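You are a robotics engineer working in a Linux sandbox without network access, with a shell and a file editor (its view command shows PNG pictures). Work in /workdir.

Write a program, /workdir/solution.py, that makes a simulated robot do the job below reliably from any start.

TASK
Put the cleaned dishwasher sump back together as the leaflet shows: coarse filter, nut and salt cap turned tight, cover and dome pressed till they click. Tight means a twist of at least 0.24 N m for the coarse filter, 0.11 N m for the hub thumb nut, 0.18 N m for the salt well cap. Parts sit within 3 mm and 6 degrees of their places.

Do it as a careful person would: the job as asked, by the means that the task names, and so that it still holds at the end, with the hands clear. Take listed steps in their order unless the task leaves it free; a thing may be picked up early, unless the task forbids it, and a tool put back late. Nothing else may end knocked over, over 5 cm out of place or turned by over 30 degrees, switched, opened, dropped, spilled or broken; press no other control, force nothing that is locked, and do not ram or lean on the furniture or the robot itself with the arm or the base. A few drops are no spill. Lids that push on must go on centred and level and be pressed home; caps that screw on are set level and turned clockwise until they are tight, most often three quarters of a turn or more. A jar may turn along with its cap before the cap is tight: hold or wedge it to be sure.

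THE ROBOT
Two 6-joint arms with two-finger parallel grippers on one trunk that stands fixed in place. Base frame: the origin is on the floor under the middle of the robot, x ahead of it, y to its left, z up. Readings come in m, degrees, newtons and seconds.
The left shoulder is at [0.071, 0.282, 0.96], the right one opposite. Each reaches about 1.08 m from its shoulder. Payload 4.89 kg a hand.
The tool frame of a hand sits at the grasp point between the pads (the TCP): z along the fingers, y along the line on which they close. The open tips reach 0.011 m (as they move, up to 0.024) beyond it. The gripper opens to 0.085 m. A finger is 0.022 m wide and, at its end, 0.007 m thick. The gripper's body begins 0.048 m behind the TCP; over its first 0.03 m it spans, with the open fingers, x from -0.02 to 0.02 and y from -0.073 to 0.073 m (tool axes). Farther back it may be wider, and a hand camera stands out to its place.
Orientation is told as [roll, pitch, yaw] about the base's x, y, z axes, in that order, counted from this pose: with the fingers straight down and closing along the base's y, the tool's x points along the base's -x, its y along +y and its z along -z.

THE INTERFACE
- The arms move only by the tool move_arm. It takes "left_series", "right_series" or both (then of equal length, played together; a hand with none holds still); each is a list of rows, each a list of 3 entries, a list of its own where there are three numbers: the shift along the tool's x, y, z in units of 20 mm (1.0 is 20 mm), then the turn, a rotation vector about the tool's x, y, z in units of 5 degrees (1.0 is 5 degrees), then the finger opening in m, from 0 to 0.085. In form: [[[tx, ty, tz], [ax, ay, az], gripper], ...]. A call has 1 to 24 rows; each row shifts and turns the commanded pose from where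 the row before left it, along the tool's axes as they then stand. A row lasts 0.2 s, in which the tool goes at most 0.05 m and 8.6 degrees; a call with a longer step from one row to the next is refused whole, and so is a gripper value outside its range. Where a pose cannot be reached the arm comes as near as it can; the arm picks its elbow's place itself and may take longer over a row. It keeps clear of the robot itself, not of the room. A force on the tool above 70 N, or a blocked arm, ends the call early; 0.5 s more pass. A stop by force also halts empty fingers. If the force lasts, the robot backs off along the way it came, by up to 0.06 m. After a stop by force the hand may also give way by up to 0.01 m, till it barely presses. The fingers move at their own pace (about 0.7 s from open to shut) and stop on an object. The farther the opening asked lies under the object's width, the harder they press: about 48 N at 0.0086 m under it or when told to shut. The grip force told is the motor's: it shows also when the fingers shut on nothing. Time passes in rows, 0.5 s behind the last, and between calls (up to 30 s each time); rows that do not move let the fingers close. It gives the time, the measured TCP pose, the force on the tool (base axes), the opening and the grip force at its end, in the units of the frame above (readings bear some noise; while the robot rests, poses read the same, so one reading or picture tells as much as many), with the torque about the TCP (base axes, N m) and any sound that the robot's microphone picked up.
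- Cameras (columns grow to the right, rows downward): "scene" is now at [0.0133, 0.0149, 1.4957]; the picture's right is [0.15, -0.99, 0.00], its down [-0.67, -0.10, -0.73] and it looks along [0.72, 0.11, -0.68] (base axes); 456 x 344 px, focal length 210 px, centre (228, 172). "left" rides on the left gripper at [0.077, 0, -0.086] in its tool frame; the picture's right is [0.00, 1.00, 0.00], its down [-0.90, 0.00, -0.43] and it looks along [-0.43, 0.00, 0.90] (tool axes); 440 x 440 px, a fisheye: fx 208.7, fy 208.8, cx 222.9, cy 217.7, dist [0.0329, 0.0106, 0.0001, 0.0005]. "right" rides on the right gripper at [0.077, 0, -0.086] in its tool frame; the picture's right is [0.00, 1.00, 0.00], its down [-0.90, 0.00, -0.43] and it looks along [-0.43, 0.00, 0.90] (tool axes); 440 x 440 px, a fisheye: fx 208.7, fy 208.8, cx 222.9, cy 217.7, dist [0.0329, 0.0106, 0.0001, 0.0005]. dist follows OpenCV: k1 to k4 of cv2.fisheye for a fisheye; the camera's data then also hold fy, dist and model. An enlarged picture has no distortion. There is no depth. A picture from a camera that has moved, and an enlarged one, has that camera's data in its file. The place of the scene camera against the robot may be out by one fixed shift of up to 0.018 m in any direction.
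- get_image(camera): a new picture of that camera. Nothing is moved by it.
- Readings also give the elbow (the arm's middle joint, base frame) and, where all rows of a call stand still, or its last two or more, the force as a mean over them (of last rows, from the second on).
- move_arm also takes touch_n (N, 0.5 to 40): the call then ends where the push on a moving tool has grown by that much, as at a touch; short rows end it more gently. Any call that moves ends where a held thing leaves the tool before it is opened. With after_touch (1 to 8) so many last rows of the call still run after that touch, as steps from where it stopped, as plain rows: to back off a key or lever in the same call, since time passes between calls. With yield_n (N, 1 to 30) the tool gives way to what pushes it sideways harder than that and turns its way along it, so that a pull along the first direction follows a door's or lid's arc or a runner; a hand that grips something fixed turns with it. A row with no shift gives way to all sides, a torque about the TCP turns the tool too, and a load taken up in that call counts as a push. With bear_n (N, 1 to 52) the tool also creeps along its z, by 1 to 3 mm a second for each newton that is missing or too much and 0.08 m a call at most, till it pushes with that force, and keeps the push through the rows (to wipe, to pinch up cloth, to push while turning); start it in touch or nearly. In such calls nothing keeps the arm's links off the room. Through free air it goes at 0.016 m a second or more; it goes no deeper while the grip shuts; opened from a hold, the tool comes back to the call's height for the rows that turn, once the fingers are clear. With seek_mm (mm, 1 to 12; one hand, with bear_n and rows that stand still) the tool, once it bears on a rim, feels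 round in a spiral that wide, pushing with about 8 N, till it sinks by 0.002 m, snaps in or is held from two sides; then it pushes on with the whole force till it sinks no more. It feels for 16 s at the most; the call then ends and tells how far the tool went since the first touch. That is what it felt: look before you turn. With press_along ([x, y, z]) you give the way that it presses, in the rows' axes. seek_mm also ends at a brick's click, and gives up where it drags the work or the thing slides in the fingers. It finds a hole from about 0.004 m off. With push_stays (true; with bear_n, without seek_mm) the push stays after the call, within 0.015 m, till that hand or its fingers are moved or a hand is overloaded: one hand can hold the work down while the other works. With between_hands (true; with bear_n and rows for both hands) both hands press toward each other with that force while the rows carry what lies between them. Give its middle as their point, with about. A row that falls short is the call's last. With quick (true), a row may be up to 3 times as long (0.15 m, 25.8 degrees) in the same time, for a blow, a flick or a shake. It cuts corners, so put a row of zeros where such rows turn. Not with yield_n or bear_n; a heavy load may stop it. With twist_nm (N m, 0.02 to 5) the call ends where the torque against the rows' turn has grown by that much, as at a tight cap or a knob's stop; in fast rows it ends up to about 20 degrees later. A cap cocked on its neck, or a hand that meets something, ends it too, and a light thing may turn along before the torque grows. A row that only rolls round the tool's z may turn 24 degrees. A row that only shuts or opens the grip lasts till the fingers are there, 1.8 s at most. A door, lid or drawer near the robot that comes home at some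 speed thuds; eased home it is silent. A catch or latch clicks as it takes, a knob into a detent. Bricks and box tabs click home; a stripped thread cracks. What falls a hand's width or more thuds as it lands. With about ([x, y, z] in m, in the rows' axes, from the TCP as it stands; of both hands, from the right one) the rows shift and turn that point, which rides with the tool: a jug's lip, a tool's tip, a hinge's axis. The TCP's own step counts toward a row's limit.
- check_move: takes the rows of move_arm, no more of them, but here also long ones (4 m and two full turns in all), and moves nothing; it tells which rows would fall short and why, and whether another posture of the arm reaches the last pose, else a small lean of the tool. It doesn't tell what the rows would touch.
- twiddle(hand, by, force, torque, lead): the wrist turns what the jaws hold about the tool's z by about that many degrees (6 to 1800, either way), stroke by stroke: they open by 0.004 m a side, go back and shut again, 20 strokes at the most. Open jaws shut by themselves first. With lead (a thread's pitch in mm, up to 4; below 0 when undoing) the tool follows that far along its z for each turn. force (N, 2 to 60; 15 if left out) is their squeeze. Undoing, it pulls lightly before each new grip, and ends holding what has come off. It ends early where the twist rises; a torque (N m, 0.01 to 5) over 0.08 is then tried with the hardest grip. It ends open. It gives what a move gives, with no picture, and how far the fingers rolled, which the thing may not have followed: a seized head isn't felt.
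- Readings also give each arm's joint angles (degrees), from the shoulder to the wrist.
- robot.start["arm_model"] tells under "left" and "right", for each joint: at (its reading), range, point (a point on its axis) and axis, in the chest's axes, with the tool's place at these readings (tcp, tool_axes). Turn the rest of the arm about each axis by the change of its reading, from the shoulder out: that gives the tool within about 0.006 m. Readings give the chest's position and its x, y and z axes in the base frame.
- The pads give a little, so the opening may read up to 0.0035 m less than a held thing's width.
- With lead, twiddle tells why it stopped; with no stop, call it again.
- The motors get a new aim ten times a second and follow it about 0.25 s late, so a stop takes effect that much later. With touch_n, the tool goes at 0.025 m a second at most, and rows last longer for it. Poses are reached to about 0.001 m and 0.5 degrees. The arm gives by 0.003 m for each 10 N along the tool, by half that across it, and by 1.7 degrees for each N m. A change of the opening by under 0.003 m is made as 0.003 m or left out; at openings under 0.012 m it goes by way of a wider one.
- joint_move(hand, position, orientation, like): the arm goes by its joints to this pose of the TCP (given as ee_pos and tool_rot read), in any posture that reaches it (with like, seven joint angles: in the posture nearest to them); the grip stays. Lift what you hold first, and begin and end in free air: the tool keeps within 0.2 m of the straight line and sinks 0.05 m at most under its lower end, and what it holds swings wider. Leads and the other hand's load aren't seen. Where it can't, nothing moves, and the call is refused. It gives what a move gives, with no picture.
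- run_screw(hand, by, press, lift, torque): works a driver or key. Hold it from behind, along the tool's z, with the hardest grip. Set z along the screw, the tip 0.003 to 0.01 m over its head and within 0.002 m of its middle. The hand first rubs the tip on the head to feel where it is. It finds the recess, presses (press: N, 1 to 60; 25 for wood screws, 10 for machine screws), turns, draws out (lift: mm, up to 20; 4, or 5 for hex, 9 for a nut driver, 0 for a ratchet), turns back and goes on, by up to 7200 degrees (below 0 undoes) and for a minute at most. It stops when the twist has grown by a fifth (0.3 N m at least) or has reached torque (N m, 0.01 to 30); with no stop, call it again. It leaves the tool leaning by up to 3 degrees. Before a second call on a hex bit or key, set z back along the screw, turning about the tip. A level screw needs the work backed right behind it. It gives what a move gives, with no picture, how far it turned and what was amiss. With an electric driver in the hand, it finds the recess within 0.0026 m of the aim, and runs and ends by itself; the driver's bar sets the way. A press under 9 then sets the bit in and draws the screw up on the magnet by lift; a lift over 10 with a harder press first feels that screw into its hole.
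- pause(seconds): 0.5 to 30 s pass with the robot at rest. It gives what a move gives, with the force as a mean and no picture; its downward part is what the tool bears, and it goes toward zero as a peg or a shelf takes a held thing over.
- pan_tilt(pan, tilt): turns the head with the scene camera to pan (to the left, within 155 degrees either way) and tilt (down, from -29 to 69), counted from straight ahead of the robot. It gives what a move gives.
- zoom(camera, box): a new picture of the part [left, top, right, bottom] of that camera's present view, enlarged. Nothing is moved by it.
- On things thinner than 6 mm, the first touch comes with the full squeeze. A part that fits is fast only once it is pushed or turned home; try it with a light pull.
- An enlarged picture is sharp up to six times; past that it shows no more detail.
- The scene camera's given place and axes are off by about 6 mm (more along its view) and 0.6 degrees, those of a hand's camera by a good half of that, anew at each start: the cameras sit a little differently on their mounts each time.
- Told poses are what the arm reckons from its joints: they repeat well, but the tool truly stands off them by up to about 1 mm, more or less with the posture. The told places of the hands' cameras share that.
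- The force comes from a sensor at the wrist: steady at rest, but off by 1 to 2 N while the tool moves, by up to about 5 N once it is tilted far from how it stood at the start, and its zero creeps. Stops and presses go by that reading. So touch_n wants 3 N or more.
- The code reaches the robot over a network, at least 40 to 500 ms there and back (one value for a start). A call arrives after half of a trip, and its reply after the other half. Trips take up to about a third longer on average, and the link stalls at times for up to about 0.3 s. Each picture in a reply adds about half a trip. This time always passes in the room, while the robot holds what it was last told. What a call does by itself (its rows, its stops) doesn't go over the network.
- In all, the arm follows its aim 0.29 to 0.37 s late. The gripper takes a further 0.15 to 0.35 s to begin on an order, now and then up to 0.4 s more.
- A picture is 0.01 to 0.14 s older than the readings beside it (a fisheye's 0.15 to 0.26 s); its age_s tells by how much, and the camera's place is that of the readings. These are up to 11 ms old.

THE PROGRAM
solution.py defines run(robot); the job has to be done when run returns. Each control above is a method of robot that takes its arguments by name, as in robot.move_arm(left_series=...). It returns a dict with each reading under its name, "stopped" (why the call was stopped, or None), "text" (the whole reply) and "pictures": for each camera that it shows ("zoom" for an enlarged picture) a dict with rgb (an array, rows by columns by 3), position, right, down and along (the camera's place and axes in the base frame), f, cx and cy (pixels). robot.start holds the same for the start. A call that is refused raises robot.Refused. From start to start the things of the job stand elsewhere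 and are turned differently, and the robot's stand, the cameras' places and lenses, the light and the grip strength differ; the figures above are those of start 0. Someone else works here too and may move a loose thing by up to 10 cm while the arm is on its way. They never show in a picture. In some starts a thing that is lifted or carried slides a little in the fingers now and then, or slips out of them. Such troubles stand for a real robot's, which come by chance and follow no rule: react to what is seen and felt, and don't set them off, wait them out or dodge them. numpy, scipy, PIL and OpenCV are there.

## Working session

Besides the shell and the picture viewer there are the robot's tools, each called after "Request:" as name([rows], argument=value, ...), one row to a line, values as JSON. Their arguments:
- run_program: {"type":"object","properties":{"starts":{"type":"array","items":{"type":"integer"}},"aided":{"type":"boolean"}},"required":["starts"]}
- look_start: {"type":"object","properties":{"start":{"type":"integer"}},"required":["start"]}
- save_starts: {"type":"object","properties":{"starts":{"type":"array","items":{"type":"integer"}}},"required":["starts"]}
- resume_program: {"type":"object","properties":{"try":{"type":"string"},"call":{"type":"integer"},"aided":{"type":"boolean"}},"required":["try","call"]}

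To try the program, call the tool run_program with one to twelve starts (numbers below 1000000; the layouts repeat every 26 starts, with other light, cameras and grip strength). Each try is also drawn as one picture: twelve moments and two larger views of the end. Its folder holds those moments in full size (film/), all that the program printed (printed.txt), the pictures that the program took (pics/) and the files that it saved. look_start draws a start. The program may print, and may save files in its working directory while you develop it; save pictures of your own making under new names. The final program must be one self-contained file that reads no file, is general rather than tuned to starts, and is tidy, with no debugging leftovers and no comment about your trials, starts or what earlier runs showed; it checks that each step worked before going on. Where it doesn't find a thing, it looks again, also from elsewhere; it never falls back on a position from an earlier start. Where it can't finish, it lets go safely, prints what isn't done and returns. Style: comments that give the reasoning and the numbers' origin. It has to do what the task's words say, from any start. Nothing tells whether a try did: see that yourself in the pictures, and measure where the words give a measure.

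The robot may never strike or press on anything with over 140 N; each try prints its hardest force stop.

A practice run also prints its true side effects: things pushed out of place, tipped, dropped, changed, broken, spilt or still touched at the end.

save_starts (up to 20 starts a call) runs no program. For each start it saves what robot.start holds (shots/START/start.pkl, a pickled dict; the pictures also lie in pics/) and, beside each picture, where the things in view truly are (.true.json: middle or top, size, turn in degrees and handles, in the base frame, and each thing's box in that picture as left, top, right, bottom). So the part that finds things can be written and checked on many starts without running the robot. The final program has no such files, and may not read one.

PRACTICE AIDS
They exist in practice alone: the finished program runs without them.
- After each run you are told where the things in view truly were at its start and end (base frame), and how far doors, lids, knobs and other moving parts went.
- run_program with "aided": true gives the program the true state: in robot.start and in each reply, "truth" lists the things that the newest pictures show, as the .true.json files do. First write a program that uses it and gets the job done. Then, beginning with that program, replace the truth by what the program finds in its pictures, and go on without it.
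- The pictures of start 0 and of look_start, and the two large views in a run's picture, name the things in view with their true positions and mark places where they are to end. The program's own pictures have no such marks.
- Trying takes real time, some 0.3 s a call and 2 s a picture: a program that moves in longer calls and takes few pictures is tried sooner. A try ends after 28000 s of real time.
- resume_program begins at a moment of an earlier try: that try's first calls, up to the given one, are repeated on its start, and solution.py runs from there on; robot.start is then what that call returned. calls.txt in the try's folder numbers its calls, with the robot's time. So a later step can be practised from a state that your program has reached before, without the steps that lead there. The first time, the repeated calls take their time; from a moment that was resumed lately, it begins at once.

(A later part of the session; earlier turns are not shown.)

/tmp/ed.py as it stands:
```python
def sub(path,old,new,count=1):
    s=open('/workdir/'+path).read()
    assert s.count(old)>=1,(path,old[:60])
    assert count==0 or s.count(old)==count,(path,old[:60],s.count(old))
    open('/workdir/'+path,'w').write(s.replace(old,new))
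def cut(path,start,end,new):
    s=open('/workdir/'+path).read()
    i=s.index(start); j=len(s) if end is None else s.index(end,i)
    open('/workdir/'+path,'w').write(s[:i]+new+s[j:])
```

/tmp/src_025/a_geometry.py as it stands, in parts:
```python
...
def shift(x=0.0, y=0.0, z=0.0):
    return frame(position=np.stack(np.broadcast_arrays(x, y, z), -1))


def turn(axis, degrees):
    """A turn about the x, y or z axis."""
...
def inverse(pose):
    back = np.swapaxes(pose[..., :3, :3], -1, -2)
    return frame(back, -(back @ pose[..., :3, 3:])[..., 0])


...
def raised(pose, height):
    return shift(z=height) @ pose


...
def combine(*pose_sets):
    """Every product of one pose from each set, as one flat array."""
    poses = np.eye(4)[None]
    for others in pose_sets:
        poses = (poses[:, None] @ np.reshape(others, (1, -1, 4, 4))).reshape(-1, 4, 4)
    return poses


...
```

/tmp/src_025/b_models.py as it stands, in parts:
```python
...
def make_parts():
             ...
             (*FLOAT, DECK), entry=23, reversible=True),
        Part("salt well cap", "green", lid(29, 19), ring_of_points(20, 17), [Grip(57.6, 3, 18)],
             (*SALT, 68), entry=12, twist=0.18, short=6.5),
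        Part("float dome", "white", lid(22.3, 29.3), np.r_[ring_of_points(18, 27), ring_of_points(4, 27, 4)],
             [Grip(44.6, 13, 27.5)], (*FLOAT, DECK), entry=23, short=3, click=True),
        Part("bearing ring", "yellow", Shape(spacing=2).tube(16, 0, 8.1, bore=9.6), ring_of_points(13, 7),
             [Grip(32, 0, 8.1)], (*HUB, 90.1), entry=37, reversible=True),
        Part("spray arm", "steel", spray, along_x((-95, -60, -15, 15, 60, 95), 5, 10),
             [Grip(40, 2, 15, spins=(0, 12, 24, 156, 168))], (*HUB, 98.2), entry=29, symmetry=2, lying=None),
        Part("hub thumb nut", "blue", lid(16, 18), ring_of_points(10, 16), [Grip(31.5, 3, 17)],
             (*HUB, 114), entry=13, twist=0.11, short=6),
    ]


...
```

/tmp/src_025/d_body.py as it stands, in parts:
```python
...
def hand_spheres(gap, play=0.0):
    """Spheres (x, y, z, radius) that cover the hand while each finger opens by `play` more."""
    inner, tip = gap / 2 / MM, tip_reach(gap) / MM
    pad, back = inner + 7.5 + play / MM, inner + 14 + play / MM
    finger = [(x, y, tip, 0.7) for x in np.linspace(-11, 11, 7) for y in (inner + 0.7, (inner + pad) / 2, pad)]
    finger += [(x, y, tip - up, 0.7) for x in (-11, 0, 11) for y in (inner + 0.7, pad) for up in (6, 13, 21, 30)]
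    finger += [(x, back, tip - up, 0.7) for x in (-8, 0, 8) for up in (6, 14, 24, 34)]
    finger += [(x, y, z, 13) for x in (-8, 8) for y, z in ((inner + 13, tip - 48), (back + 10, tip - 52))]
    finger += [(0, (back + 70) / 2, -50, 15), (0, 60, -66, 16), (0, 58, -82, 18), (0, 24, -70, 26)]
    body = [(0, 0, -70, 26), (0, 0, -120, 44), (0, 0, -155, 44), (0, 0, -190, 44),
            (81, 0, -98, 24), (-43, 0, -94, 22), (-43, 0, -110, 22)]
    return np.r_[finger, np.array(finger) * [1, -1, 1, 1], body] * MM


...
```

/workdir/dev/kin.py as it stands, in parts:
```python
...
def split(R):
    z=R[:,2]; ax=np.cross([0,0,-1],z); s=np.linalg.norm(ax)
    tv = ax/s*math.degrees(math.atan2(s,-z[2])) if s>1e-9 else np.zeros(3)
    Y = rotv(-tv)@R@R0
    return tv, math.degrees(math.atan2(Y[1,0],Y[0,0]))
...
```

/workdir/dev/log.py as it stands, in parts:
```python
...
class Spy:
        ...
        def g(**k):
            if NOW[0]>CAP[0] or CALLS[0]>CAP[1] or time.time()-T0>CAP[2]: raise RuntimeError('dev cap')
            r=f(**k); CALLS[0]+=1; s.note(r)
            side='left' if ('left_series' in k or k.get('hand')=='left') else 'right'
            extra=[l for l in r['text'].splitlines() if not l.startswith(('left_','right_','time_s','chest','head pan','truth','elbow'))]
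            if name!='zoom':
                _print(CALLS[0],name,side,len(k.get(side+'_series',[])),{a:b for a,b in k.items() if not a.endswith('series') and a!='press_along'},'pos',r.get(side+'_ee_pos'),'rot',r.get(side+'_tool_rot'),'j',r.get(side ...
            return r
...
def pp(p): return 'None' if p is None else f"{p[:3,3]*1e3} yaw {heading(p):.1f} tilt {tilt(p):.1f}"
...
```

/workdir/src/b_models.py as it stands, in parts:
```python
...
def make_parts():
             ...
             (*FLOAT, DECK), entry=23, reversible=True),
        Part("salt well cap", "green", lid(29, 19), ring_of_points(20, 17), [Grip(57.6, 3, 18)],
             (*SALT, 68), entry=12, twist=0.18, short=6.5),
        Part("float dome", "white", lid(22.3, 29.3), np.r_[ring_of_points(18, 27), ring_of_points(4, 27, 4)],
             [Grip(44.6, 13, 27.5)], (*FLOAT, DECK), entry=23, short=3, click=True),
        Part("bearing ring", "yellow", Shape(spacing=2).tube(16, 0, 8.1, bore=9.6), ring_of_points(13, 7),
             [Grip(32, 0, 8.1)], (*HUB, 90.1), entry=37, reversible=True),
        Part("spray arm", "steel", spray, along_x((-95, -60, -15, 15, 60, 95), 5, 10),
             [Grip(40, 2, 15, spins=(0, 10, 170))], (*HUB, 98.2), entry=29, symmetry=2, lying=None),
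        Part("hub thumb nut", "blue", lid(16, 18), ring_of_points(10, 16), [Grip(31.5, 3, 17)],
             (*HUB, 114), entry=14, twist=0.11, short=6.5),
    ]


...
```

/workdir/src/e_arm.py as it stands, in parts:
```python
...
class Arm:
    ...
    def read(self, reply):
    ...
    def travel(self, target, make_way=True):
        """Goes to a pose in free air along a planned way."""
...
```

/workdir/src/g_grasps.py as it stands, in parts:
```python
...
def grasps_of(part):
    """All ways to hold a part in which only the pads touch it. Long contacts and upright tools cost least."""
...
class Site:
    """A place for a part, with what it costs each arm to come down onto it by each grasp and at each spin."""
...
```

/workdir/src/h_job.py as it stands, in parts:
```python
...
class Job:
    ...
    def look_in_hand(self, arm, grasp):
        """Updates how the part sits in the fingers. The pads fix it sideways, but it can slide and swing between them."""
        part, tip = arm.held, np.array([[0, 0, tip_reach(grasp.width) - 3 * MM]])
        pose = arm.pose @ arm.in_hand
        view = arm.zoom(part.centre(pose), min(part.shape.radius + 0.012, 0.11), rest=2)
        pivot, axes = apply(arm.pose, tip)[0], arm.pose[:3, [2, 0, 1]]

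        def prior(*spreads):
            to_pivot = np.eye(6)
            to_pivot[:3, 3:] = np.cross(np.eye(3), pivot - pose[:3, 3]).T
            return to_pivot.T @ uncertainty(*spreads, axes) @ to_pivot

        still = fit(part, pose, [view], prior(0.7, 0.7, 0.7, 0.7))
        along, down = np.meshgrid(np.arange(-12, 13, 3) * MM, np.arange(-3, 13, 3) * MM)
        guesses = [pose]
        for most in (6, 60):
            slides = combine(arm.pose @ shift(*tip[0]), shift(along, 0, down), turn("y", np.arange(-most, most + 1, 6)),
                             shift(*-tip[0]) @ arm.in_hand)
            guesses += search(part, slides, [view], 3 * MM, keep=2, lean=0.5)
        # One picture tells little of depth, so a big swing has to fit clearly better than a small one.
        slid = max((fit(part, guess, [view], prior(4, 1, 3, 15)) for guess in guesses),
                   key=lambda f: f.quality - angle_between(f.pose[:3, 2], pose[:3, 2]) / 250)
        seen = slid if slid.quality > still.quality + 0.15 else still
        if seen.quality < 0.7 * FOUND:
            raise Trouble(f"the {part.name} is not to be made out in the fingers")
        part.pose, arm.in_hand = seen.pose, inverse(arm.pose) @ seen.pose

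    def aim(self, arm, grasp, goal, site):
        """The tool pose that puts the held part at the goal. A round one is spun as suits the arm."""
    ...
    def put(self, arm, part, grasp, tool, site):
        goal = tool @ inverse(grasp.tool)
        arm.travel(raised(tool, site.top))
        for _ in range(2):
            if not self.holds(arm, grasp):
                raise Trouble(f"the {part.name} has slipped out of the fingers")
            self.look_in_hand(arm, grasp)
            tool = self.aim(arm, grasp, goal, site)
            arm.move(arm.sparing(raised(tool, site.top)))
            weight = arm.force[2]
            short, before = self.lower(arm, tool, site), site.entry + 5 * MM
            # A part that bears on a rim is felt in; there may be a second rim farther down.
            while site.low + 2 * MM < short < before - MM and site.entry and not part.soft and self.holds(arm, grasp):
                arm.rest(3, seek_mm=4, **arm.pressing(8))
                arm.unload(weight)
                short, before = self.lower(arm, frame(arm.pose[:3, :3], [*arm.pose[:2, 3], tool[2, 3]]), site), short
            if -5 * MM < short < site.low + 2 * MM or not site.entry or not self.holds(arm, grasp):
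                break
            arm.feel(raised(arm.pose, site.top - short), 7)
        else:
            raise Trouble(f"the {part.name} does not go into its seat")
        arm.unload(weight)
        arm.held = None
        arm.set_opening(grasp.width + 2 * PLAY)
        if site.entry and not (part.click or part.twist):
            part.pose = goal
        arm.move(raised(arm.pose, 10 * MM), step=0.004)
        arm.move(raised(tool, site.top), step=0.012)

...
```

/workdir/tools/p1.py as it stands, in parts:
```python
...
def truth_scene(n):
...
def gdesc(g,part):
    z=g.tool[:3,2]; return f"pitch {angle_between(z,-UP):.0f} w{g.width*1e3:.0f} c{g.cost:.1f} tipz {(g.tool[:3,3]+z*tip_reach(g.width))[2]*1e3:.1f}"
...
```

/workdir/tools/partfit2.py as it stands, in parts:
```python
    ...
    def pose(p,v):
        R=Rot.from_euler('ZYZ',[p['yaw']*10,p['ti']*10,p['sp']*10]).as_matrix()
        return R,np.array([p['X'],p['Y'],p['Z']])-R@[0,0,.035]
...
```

```bash
cd /workdir; cat > tools/p2.py <<'E'
exec(open('/workdir/tools/p1.py').read().split("if __name__")[0])
for spins in ((0,8,16,164,172),(0,12,24,156,168)):
  print(spins)
  for n in range(13):
    sc=truth_scene(n)
    for p in sc.parts[:11]: p.pose=sc.pan.pose@p.seat; p.seated=True
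    p=sc.parts[11]; p.grips[0].spins=spins; G=grasps_of(p)
    if p.pose is None: continue
    seat=Site(sc,p,p.pose,G)
    out=[]
    for a,c in seat.costs.items():
        t=c.min(1)+[g.cost for g in G]; i=t.argmin()
        out.append(f"{a.side} n{np.isfinite(t).sum()} {t.min():.1f} {gdesc(G[i],p) if np.isfinite(t.min()) else ''}")
    print(n,pp(inverse(sc.pan.pose)@p.pose),out)
E
python tools/p2.py
```

```text
(0, 8, 16, 164, 172)
0 [ 26.77 189.     0.5 ] yaw -176.00 tilt 0.00 ['right n196 1.3 pitch 8 w40 c0.9 tipz 5.3', 'left n288 1.3 pitch 8 w40 c0.9 tipz 5.3']
1 [  -0.  -164.3    0.5] yaw 0.00 tilt 0.00 ['right n12 6.0 pitch 42 w40 c4.2 tipz 14.5', 'left n10 6.0 pitch 42 w40 c4.2 tipz 14.5']
2 [  -0.  -164.3    0.5] yaw 0.00 tilt 0.00 ['right n14 6.0 pitch 42 w40 c4.2 tipz 14.5', 'left n8 6.0 pitch 42 w40 c4.2 tipz 14.5']
3 [ -32.  -179.3    0.5] yaw 0.00 tilt 0.00 ['right n348 0.9 pitch 0 w40 c0.8 tipz 5.0', 'left n302 0.9 pitch 0 w40 c0.8 tipz 5.0']
4 [  -0.  -164.3    0.5] yaw 0.00 tilt 0.00 ['right n4 5.9 pitch 42 w40 c4.2 tipz 14.5', 'left n16 6.0 pitch 42 w40 c4.2 tipz 14.5']
5 [  49.  -185.3    0.5] yaw 169.00 tilt 0.00 ['right n340 0.9 pitch 0 w40 c0.8 tipz 5.0', 'left n384 1.0 pitch 0 w40 c0.8 tipz 5.0']
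6 [  -0.  -164.3    0.5] yaw 0.00 tilt 0.00 ['right n12 6.0 pitch 42 w40 c4.2 tipz 14.5', 'left n0 inf ']
7 [  -0.  -164.3    0.5] yaw 0.00 tilt 0.00 ['right n12 6.0 pitch 42 w40 c4.2 tipz 14.5', 'left n10 6.0 pitch 42 w40 c4.2 tipz 14.5']
8 [ -44.  -156.3    0.5] yaw -179.00 tilt 0.00 ['right n0 inf ', 'left n0 inf ']
9 [   0.  -164.3    0.5] yaw 0.00 tilt 0.00 ['right n4 6.0 pitch 42 w40 c4.2 tipz 14.5', 'left n16 6.0 pitch 42 w40 c4.2 tipz 14.5']
10 [  -0.  -164.3    0.5] yaw 0.00 tilt 0.00 ['right n8 6.0 pitch 42 w40 c4.2 tipz 14.5', 'left n16 6.0 pitch 42 w40 c4.2 tipz 14.5']
11 [  -0.  -164.3    0.5] yaw 0.00 tilt 0.00 ['right n8 6.0 pitch 42 w40 c4.2 tipz 14.5', 'left n16 6.0 pitch 42 w40 c4.2 tipz 14.5']
12 [  54.  -154.3    0.5] yaw -179.00 tilt 0.00 ['right n0 inf ', 'left n0 inf ']
(0, 12, 24, 156, 168)
0 [ 26.77 189.     0.5 ] yaw -176.00 tilt 0.00 ['right n210 1.1 pitch 8 w40 c0.9 tipz 5.3', 'left n292 1.0 pitch 8 w40 c0.9 tipz 5.3']
1 [  -0.  -164.3    0.5] yaw 0.00 tilt 0.00 ['right n82 2.5 pitch 32 w40 c2.1 tipz 10.1', 'left n82 2.5 pitch 32 w40 c2.1 tipz 10.1']
2 [  -0.  -164.3    0.5] yaw 0.00 tilt 0.00 ['right n82 2.6 pitch 32 w40 c2.1 tipz 10.1', 'left n82 2.5 pitch 32 w40 c2.1 tipz 10.1']
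3 [ -32.  -179.3    0.5] yaw 0.00 tilt 0.00 ['right n342 0.9 pitch 0 w40 c0.8 tipz 5.0', 'left n288 0.9 pitch 0 w40 c0.8 tipz 5.0']
4 [  -0.  -164.3    0.5] yaw 0.00 tilt 0.00 ['right n82 2.5 pitch 32 w40 c2.1 tipz 10.1', 'left n92 2.6 pitch 32 w40 c2.1 tipz 10.1']
5 [  49.  -185.3    0.5] yaw 169.00 tilt 0.00 ['right n336 0.9 pitch 0 w40 c0.8 tipz 5.0', 'left n376 0.9 pitch 0 w40 c0.8 tipz 5.0']
6 [  -0.  -164.3    0.5] yaw 0.00 tilt 0.00 ['right n82 2.5 pitch 32 w40 c2.1 tipz 10.1', 'left n0 inf ']
7 [  -0.  -164.3    0.5] yaw 0.00 tilt 0.00 ['right n82 2.5 pitch 32 w40 c2.1 tipz 10.1', 'left n82 2.5 pitch 32 w40 c2.1 tipz 10.1']
8 [ -44.  -156.3    0.5] yaw -179.00 tilt 0.00 ['right n12 4.7 pitch 52 w40 c3.6 tipz 14.1', 'left n8 5.5 pitch 52 w40 c3.6 tipz 14.1']
9 [   0.  -164.3    0.5] yaw 0.00 tilt 0.00 ['right n60 2.5 pitch 32 w40 c2.1 tipz 10.1', 'left n92 2.6 pitch 32 w40 c2.1 tipz 10.1']
10 [  -0.  -164.3    0.5] yaw 0.00 tilt 0.00 ['right n82 2.5 pitch 32 w40 c2.1 tipz 10.1', 'left n82 2.6 pitch 32 w40 c2.1 tipz 10.1']
11 [  -0.  -164.3    0.5] yaw 0.00 tilt 0.00 ['right n82 2.5 pitch 32 w40 c2.1 tipz 10.1', 'left n82 2.6 pitch 32 w40 c2.1 tipz 10.1']
12 [  54.  -154.3    0.5] yaw -179.00 tilt 0.00 ['right n8 5.8 pitch 52 w40 c3.8 tipz 14.9', 'left n0 inf ']
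```

```bash
cd /workdir; cat > /tmp/e3.py <<'E'
exec(open('/workdir/tools/ed.py').read())
sub('src/b_models.py','spins=(0, 10, 170)','spins=(0, 12, 24, 156, 168)')
sub('src/d_body.py','''    finger += [(x, y, z, 13) for x in (-8, 8) for y, z in ((inner + 13, tip - 48), (back + 10, tip - 52))]
    finger += [(0, (back + 70) / 2, -50, 15),''','''    finger += [(x, inner + 13, tip - 48, 13) for x in (-8, 8)] + [(x, back + 10, tip - 51, 10) for x in (-5, 5)]
    finger += [(0, (back + 70) / 2, -50, 15),''')
sub('src/h_job.py','''        for most in (6, 60):
            slides = combine(arm.pose @ shift(*tip[0]), shift(along, 0, down), turn("y", np.arange(-most, most + 1, 6)),
                             shift(*-tip[0]) @ arm.in_hand)
''','''        spins = turn("z", np.zeros(1) if part.round else np.arange(-10, 11, 2))
        for most in (6, 60):
            slides = combine(arm.pose @ shift(*tip[0]), shift(along, 0, down), turn("y", np.arange(-most, most + 1, 6)),
                             shift(*-tip[0]) @ arm.in_hand, spins)
''')
sub('src/h_job.py','''        goal = tool @ inverse(grasp.tool)
        arm.travel(raised(tool, site.top))
''','''        goal = tool @ inverse(grasp.tool)
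        if not part.round:
            # The fingers may have turned it as they shut, and its ends reach far.
            self.look_in_hand(arm, grasp)
            tool = self.aim(arm, grasp, goal, site)
        arm.travel(raised(tool, site.top))
''')
E
python /tmp/e3.py; sed -i 's/for spins in .*/for spins in ((0,12,24,156,168),):/' tools/p2.py; python tools/p2.py; cat dev/e7.py | head -20
```

```text
(0, 12, 24, 156, 168)
0 [ 26.77 189.     0.5 ] yaw -176.00 tilt 0.00 ['right n260 0.9 pitch 0 w40 c0.8 tipz 5.0', 'left n343 0.9 pitch 0 w40 c0.8 tipz 5.0']
1 [  -0.  -164.3    0.5] yaw 0.00 tilt 0.00 ['right n118 1.9 pitch 16 w40 c1.6 tipz 9.3', 'left n118 1.9 pitch 16 w40 c1.6 tipz 9.3']
2 [  -0.  -164.3    0.5] yaw 0.00 tilt 0.00 ['right n118 1.9 pitch 16 w40 c1.6 tipz 9.3', 'left n118 1.9 pitch 16 w40 c1.6 tipz 9.3']
3 [ -32.  -179.3    0.5] yaw 0.00 tilt 0.00 ['right n342 0.9 pitch 0 w40 c0.8 tipz 5.0', 'left n288 0.9 pitch 0 w40 c0.8 tipz 5.0']
4 [  -0.  -164.3    0.5] yaw 0.00 tilt 0.00 ['right n118 1.9 pitch 16 w40 c1.6 tipz 9.3', 'left n128 1.9 pitch 16 w40 c1.6 tipz 9.3']
5 [  49.  -185.3    0.5] yaw 169.00 tilt 0.00 ['right n336 0.9 pitch 0 w40 c0.8 tipz 5.0', 'left n376 0.9 pitch 0 w40 c0.8 tipz 5.0']
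6 [  -0.  -164.3    0.5] yaw 0.00 tilt 0.00 ['right n118 1.9 pitch 16 w40 c1.6 tipz 9.3', 'left n0 inf ']
7 [  -0.  -164.3    0.5] yaw 0.00 tilt 0.00 ['right n118 1.9 pitch 16 w40 c1.6 tipz 9.3', 'left n118 1.9 pitch 16 w40 c1.6 tipz 9.3']
8 [ -44.  -156.3    0.5] yaw -179.00 tilt 0.00 ['right n24 4.4 pitch 52 w40 c3.4 tipz 13.1', 'left n9 5.2 pitch 52 w40 c3.6 tipz 14.1']
9 [   0.  -164.3    0.5] yaw 0.00 tilt 0.00 ['right n96 1.9 pitch 16 w40 c1.6 tipz 9.3', 'left n128 1.9 pitch 16 w40 c1.6 tipz 9.3']
10 [  -0.  -164.3    0.5] yaw 0.00 tilt 0.00 ['right n118 1.9 pitch 16 w40 c1.6 tipz 9.3', 'left n118 1.9 pitch 16 w40 c1.6 tipz 9.3']
11 [  -0.  -164.3    0.5] yaw 0.00 tilt 0.00 ['right n118 1.9 pitch 16 w40 c1.6 tipz 9.3', 'left n118 1.9 pitch 16 w40 c1.6 tipz 9.3']
12 [  54.  -154.3    0.5] yaw -179.00 tilt 0.00 ['right n12 4.9 pitch 52 w40 c3.6 tipz 14.1', 'left n6 6.5 pitch 52 w40 c4.3 tipz 15.5']
def screw(a,C,w,A,n,tw,step=8):
    for k in range(n):
        turn(a,-2*A,C,step=step,bear_n=5,twist_nm=tw); say(a,'turn')
        if a.r['stopped']: break
        a.hold(4,grip=w+.01); turn(a,2*A,C); a.hold(5,grip=w-.004)
    for i in range(14):
        turn(a,-3,C,rest=3); say(a,'small')
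def run(robot):
    BOARD[0]=np.array([.82,.13])
    L=Arm(robot,'left'); a=Arm(robot,'right')
    try:
        L.route([.6,.42,1.0],ori(0))
        w=.058
        pick(a,[.86512,-.24326,Z],.008,w,140,0); p,R=put(a,seat(95,-50),.064+.008,w,140,0)
        screw(a,seat(95,-50),w,90,8,.15)
        let(a,w)
        pick(a,[.67457,-.03645,Z],.004,.032,20,-15); put(a,seat(0,45),.090+.004,.032,20,-15,above=.045); let(a,.032,.94)
        pick(a,[.67079,.12863,Z],.007,.040,90,0,0.004) if 0 else None
    finally:
        pickle.dump(PICS,open('pics.pkl','wb'))
```

```bash
cd /workdir; ls; wc -l src/*.py dev/*.py; cat mk; cat dev/t_job.py; cat dev/log.py
```

```text
__pycache__
dev
mk
pics
runs
shots
solution.py
src
start0
tools
view
   246 src/a_geometry.py
   161 src/b_models.py
   318 src/c_vision.py
   101 src/d_body.py
   326 src/e_arm.py
   388 src/f_scene.py
   153 src/g_grasps.py
   312 src/h_job.py
    15 src/i_run.py
    55 dev/base.py
    20 dev/e1.py
    16 dev/e2.py
    12 dev/e3.py
    28 dev/e4.py
    46 dev/e5.py
    31 dev/e6.py
    20 dev/e7.py
    37 dev/eh.py
   104 dev/kin.py
    47 dev/log.py
    10 dev/t_cal.py
    13 dev/t_fing.py
    54 dev/t_job.py
    27 dev/t_room.py
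    11 dev/t_scr.py
    18 dev/t_survey.py
  2569 total
#!/bin/bash
cd /workdir; cat src/[a-z]_*.py dev/log.py dev/$1.py > solution.py; python -m py_compile solution.py
def wrapm(cls,name,post=None,pre=None):
    f=getattr(cls,name)
    def g(self,*a,**k):
        old=TAG[0]; TAG[0]=name+':'+next((x.name for x in a if isinstance(x,Part)),old.split(':')[-1])
        if pre: pre(self,*a,**k)
        try: r=f(self,*a,**k)
        finally: TAG[0]=old
        if post: post(self,r,*a,**k)
        return r
    setattr(cls,name,g)
def terr(part):
    t=true_of(part)
    return '' if t is None or part.pose is None else f" truth-err {(part.centre()-t['centre'])*1e3} ttilt {t['tilt']}"
FITS=[]
_fit=fit
def fit(thing,*a,**k):
    r=_fit(thing,*a,**k); FITS.append((thing.name,round(float(r.quality),2))); return r
def fq():
    r=[q for _,q in FITS][-14:]; FITS.clear(); return r
def gdesc(g):
    z=g.tool[:3,2]; return f"pitch {angle_between(z,-UP):.0f} w{g.width*1e3:.0f} c{g.cost:.1f} tipz {(g.tool[:3,3]+z*tip_reach(g.width))[2]*1e3:.1f}"
def mis(p):
    b,a,d=JOB[0].misfit(p); return f"beside {b*1e3:.1f} above {a*1e3:.1f} deg {d:.1f}"
JOB=[None]
wrapm(Scene,'calibrate',lambda s,r,arm,n:say(arm.side,'mount',offset(np.eye(4),arm.mount)*1e3,'pan',pp(s.pan.pose)))
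wrapm(Scene,'find_screen',lambda s,r:say('screen',pp(inverse(s.board.pose)@s.screen.pose)))
wrapm(Scene,'find_parts',lambda s,r:[say('  found',p.name,pp(p.pose),terr(p)) for p in s.parts+[s.holder]])
wrapm(Scene,'survey'); wrapm(Scene,'locate_pan'); wrapm(Job,'check_pan')
wrapm(Scene,'inspect',lambda s,r,p:say('inspect',p.name,r,pp(p.pose),terr(p),mis(p) if s.over_pan(p.centre()) else '',fq()),lambda *a:fq())
wrapm(Scene,'refresh_pan',lambda s,r,v,q:say('  pan',r,pp(s.pan.pose),fq()),lambda *a:fq())
wrapm(Job,'install',None,lambda s,p:say('=====',p.name))
wrapm(Job,'carry',None,lambda s,p,c:say('carry',c.arm.side,f'{c.cost:.1f}',gdesc(c.start.grasps[c.index]),'seat' if c.end.entry else pp(c.end.pose)))
wrapm(Job,'pick',lambda s,r,arm,p,g,t,top:say('  picked, corrected by',(r[:3,3]-t[:3,3])*1e3,'gap',arm.gap,arm.squeeze,fq()),lambda *a:fq())
wrapm(Job,'look_in_hand',lambda s,r,arm,g:say('  in hand',(arm.in_hand[:3,3]-inverse(g.tool)[:3,3])*1e3,np.degrees(offset(inverse(g.tool),arm.in_hand)[3:]),terr(arm.held),fq()),lambda *a:fq())
wrapm(Job,'put'); wrapm(Job,'let_go'); wrapm(Job,'push_down',None,lambda s,p:say('push down'))
wrapm(Job,'press',lambda s,r,p:say('pressed',[a.sounds for a in s.scene.arms]))
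wrapm(Job,'screw',lambda s,r,p,g:say('screwed',p.fast))
wrapm(Job,'best_stroke',lambda s,r,p,g:say('stroke',r[0].side,gdesc(r[1]),r[2:4]))
_lower=Job.lower
def _lw(arm,tool,site):
    r=_lower(arm,tool,site); say(f'  lowered, short {r*1e3:.1f} F',arm.force); return r
Job.lower=staticmethod(_lw)
STEPS_PER_PART=5; MAXT[0]=14
def run(robot):
    job=JOB[0]=Job(Spy(robot)); sc=job.scene
    try:
        job.prepare()
        for p in sc.parts:
            try: job.install(p)
            except Trouble: _print('FAILED',p.name); p.seated=p.pose is not None and sc.over_pan(p.centre())
        for a in sc.arms: sc.park(a)
        say('ALL DONE')
    except Exception: say(traceback.format_exc()); _print('FAILED')
    finally: dump(sc)


# ======== development harness ========
import pickle, time, traceback
np.set_printoptions(precision=2, suppress=True, linewidth=170)
VIEWS=[]; TRUTH={}; TAG=['']; CALLS=[0]; SC=[None]; NOW=[0]
_init=View.__init__
def _vi(self,picture,arm):
    _init(self,picture,arm); self.n=len(VIEWS); sc=arm.scene
    VIEWS.append(dict(picture=picture,side=arm.side,pose=arm.pose,gap=arm.gap,mount=arm.mount,cast=arm.cast,tag=TAG[0],truth=dict(TRUTH),call=CALLS[0],
        pan=sc.pan.pose,parts={p.name:(p.pose,p.seated) for p in sc.parts},held=arm.held and arm.held.name,in_hand=arm.in_hand))
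View.__init__=_vi
CAP=[2200,1400,3000]; T0=time.time()
class Spy:
    def __init__(s,robot):
        s._r=robot; s.start=robot.start; s.Refused=robot.Refused; s.note(robot.start)
    def note(s,reply):
        t=reply.get('truth') or []
        if isinstance(t,dict): t=t.get('things',[])
        for x in t: TRUTH[x['name']]=x
        NOW[0]=reply.get('time_s',NOW[0])
    def __getattr__(s,name):
        f=getattr(s._r,name)
        def g(**k):
            if NOW[0]>CAP[0] or CALLS[0]>CAP[1] or time.time()-T0>CAP[2]: raise RuntimeError('dev cap')
            r=f(**k); CALLS[0]+=1; s.note(r)
            side='left' if ('left_series' in k or k.get('hand')=='left') else 'right'
            extra=[l for l in r['text'].splitlines() if not l.startswith(('left_','right_','time_s','chest','head pan','truth','elbow'))]
            if name!='zoom':
                _print(CALLS[0],name,side,len(k.get(side+'_series',[])),{a:b for a,b in k.items() if not a.endswith('series') and a!='press_along'},'pos',r.get(side+'_ee_pos'),'rot',r.get(side+'_tool_rot'),'j',r.get(side+'_joint angles'),'F',r.get(side+'_contact_force'),'M',r.get(side+'_ft_torque'),'gap',r.get(side+'_finger_gap'),r.get(side+'_finger_force'),r.get('stopped') or '',' | '.join(extra)[:400],file=CL,flush=True)
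            return r
        return g
TN={'spray arm':'short spray arm'}
def true_of(part): return TRUTH.get(TN.get(part.name,part.name))
def pp(p): return 'None' if p is None else f"{p[:3,3]*1e3} yaw {heading(p):.1f} tilt {tilt(p):.1f}"
_print=print
OUT=open('trace.txt','w'); CL=open('moves.txt','w')
def say(*a):
    _print(f'[{CALLS[0]} {NOW[0]:.0f}s v{len(VIEWS)} c{time.process_time():.0f}]',*a,file=OUT,flush=True)
def dump(sc):
    pickle.dump(dict(views=VIEWS,pan=sc.pan.pose,board=sc.board.pose,truth=TRUTH,mounts={a.side:a.mount for a in sc.arms},casts={a.side:a.cast for a in sc.arms}),open('log.pkl','wb'))
_ti=Trouble.__init__
def _tr(self,*a):
    _ti(self,*a); say('TROUBLE',*a); NT[0]+=1
    if NT[0]>MAXT[0] or time.time()-T0>MAXT[1]: raise RuntimeError('dev abort')
NT=[0]; MAXT=[7,2400]; T0=time.time()
Trouble.__init__=_tr
```

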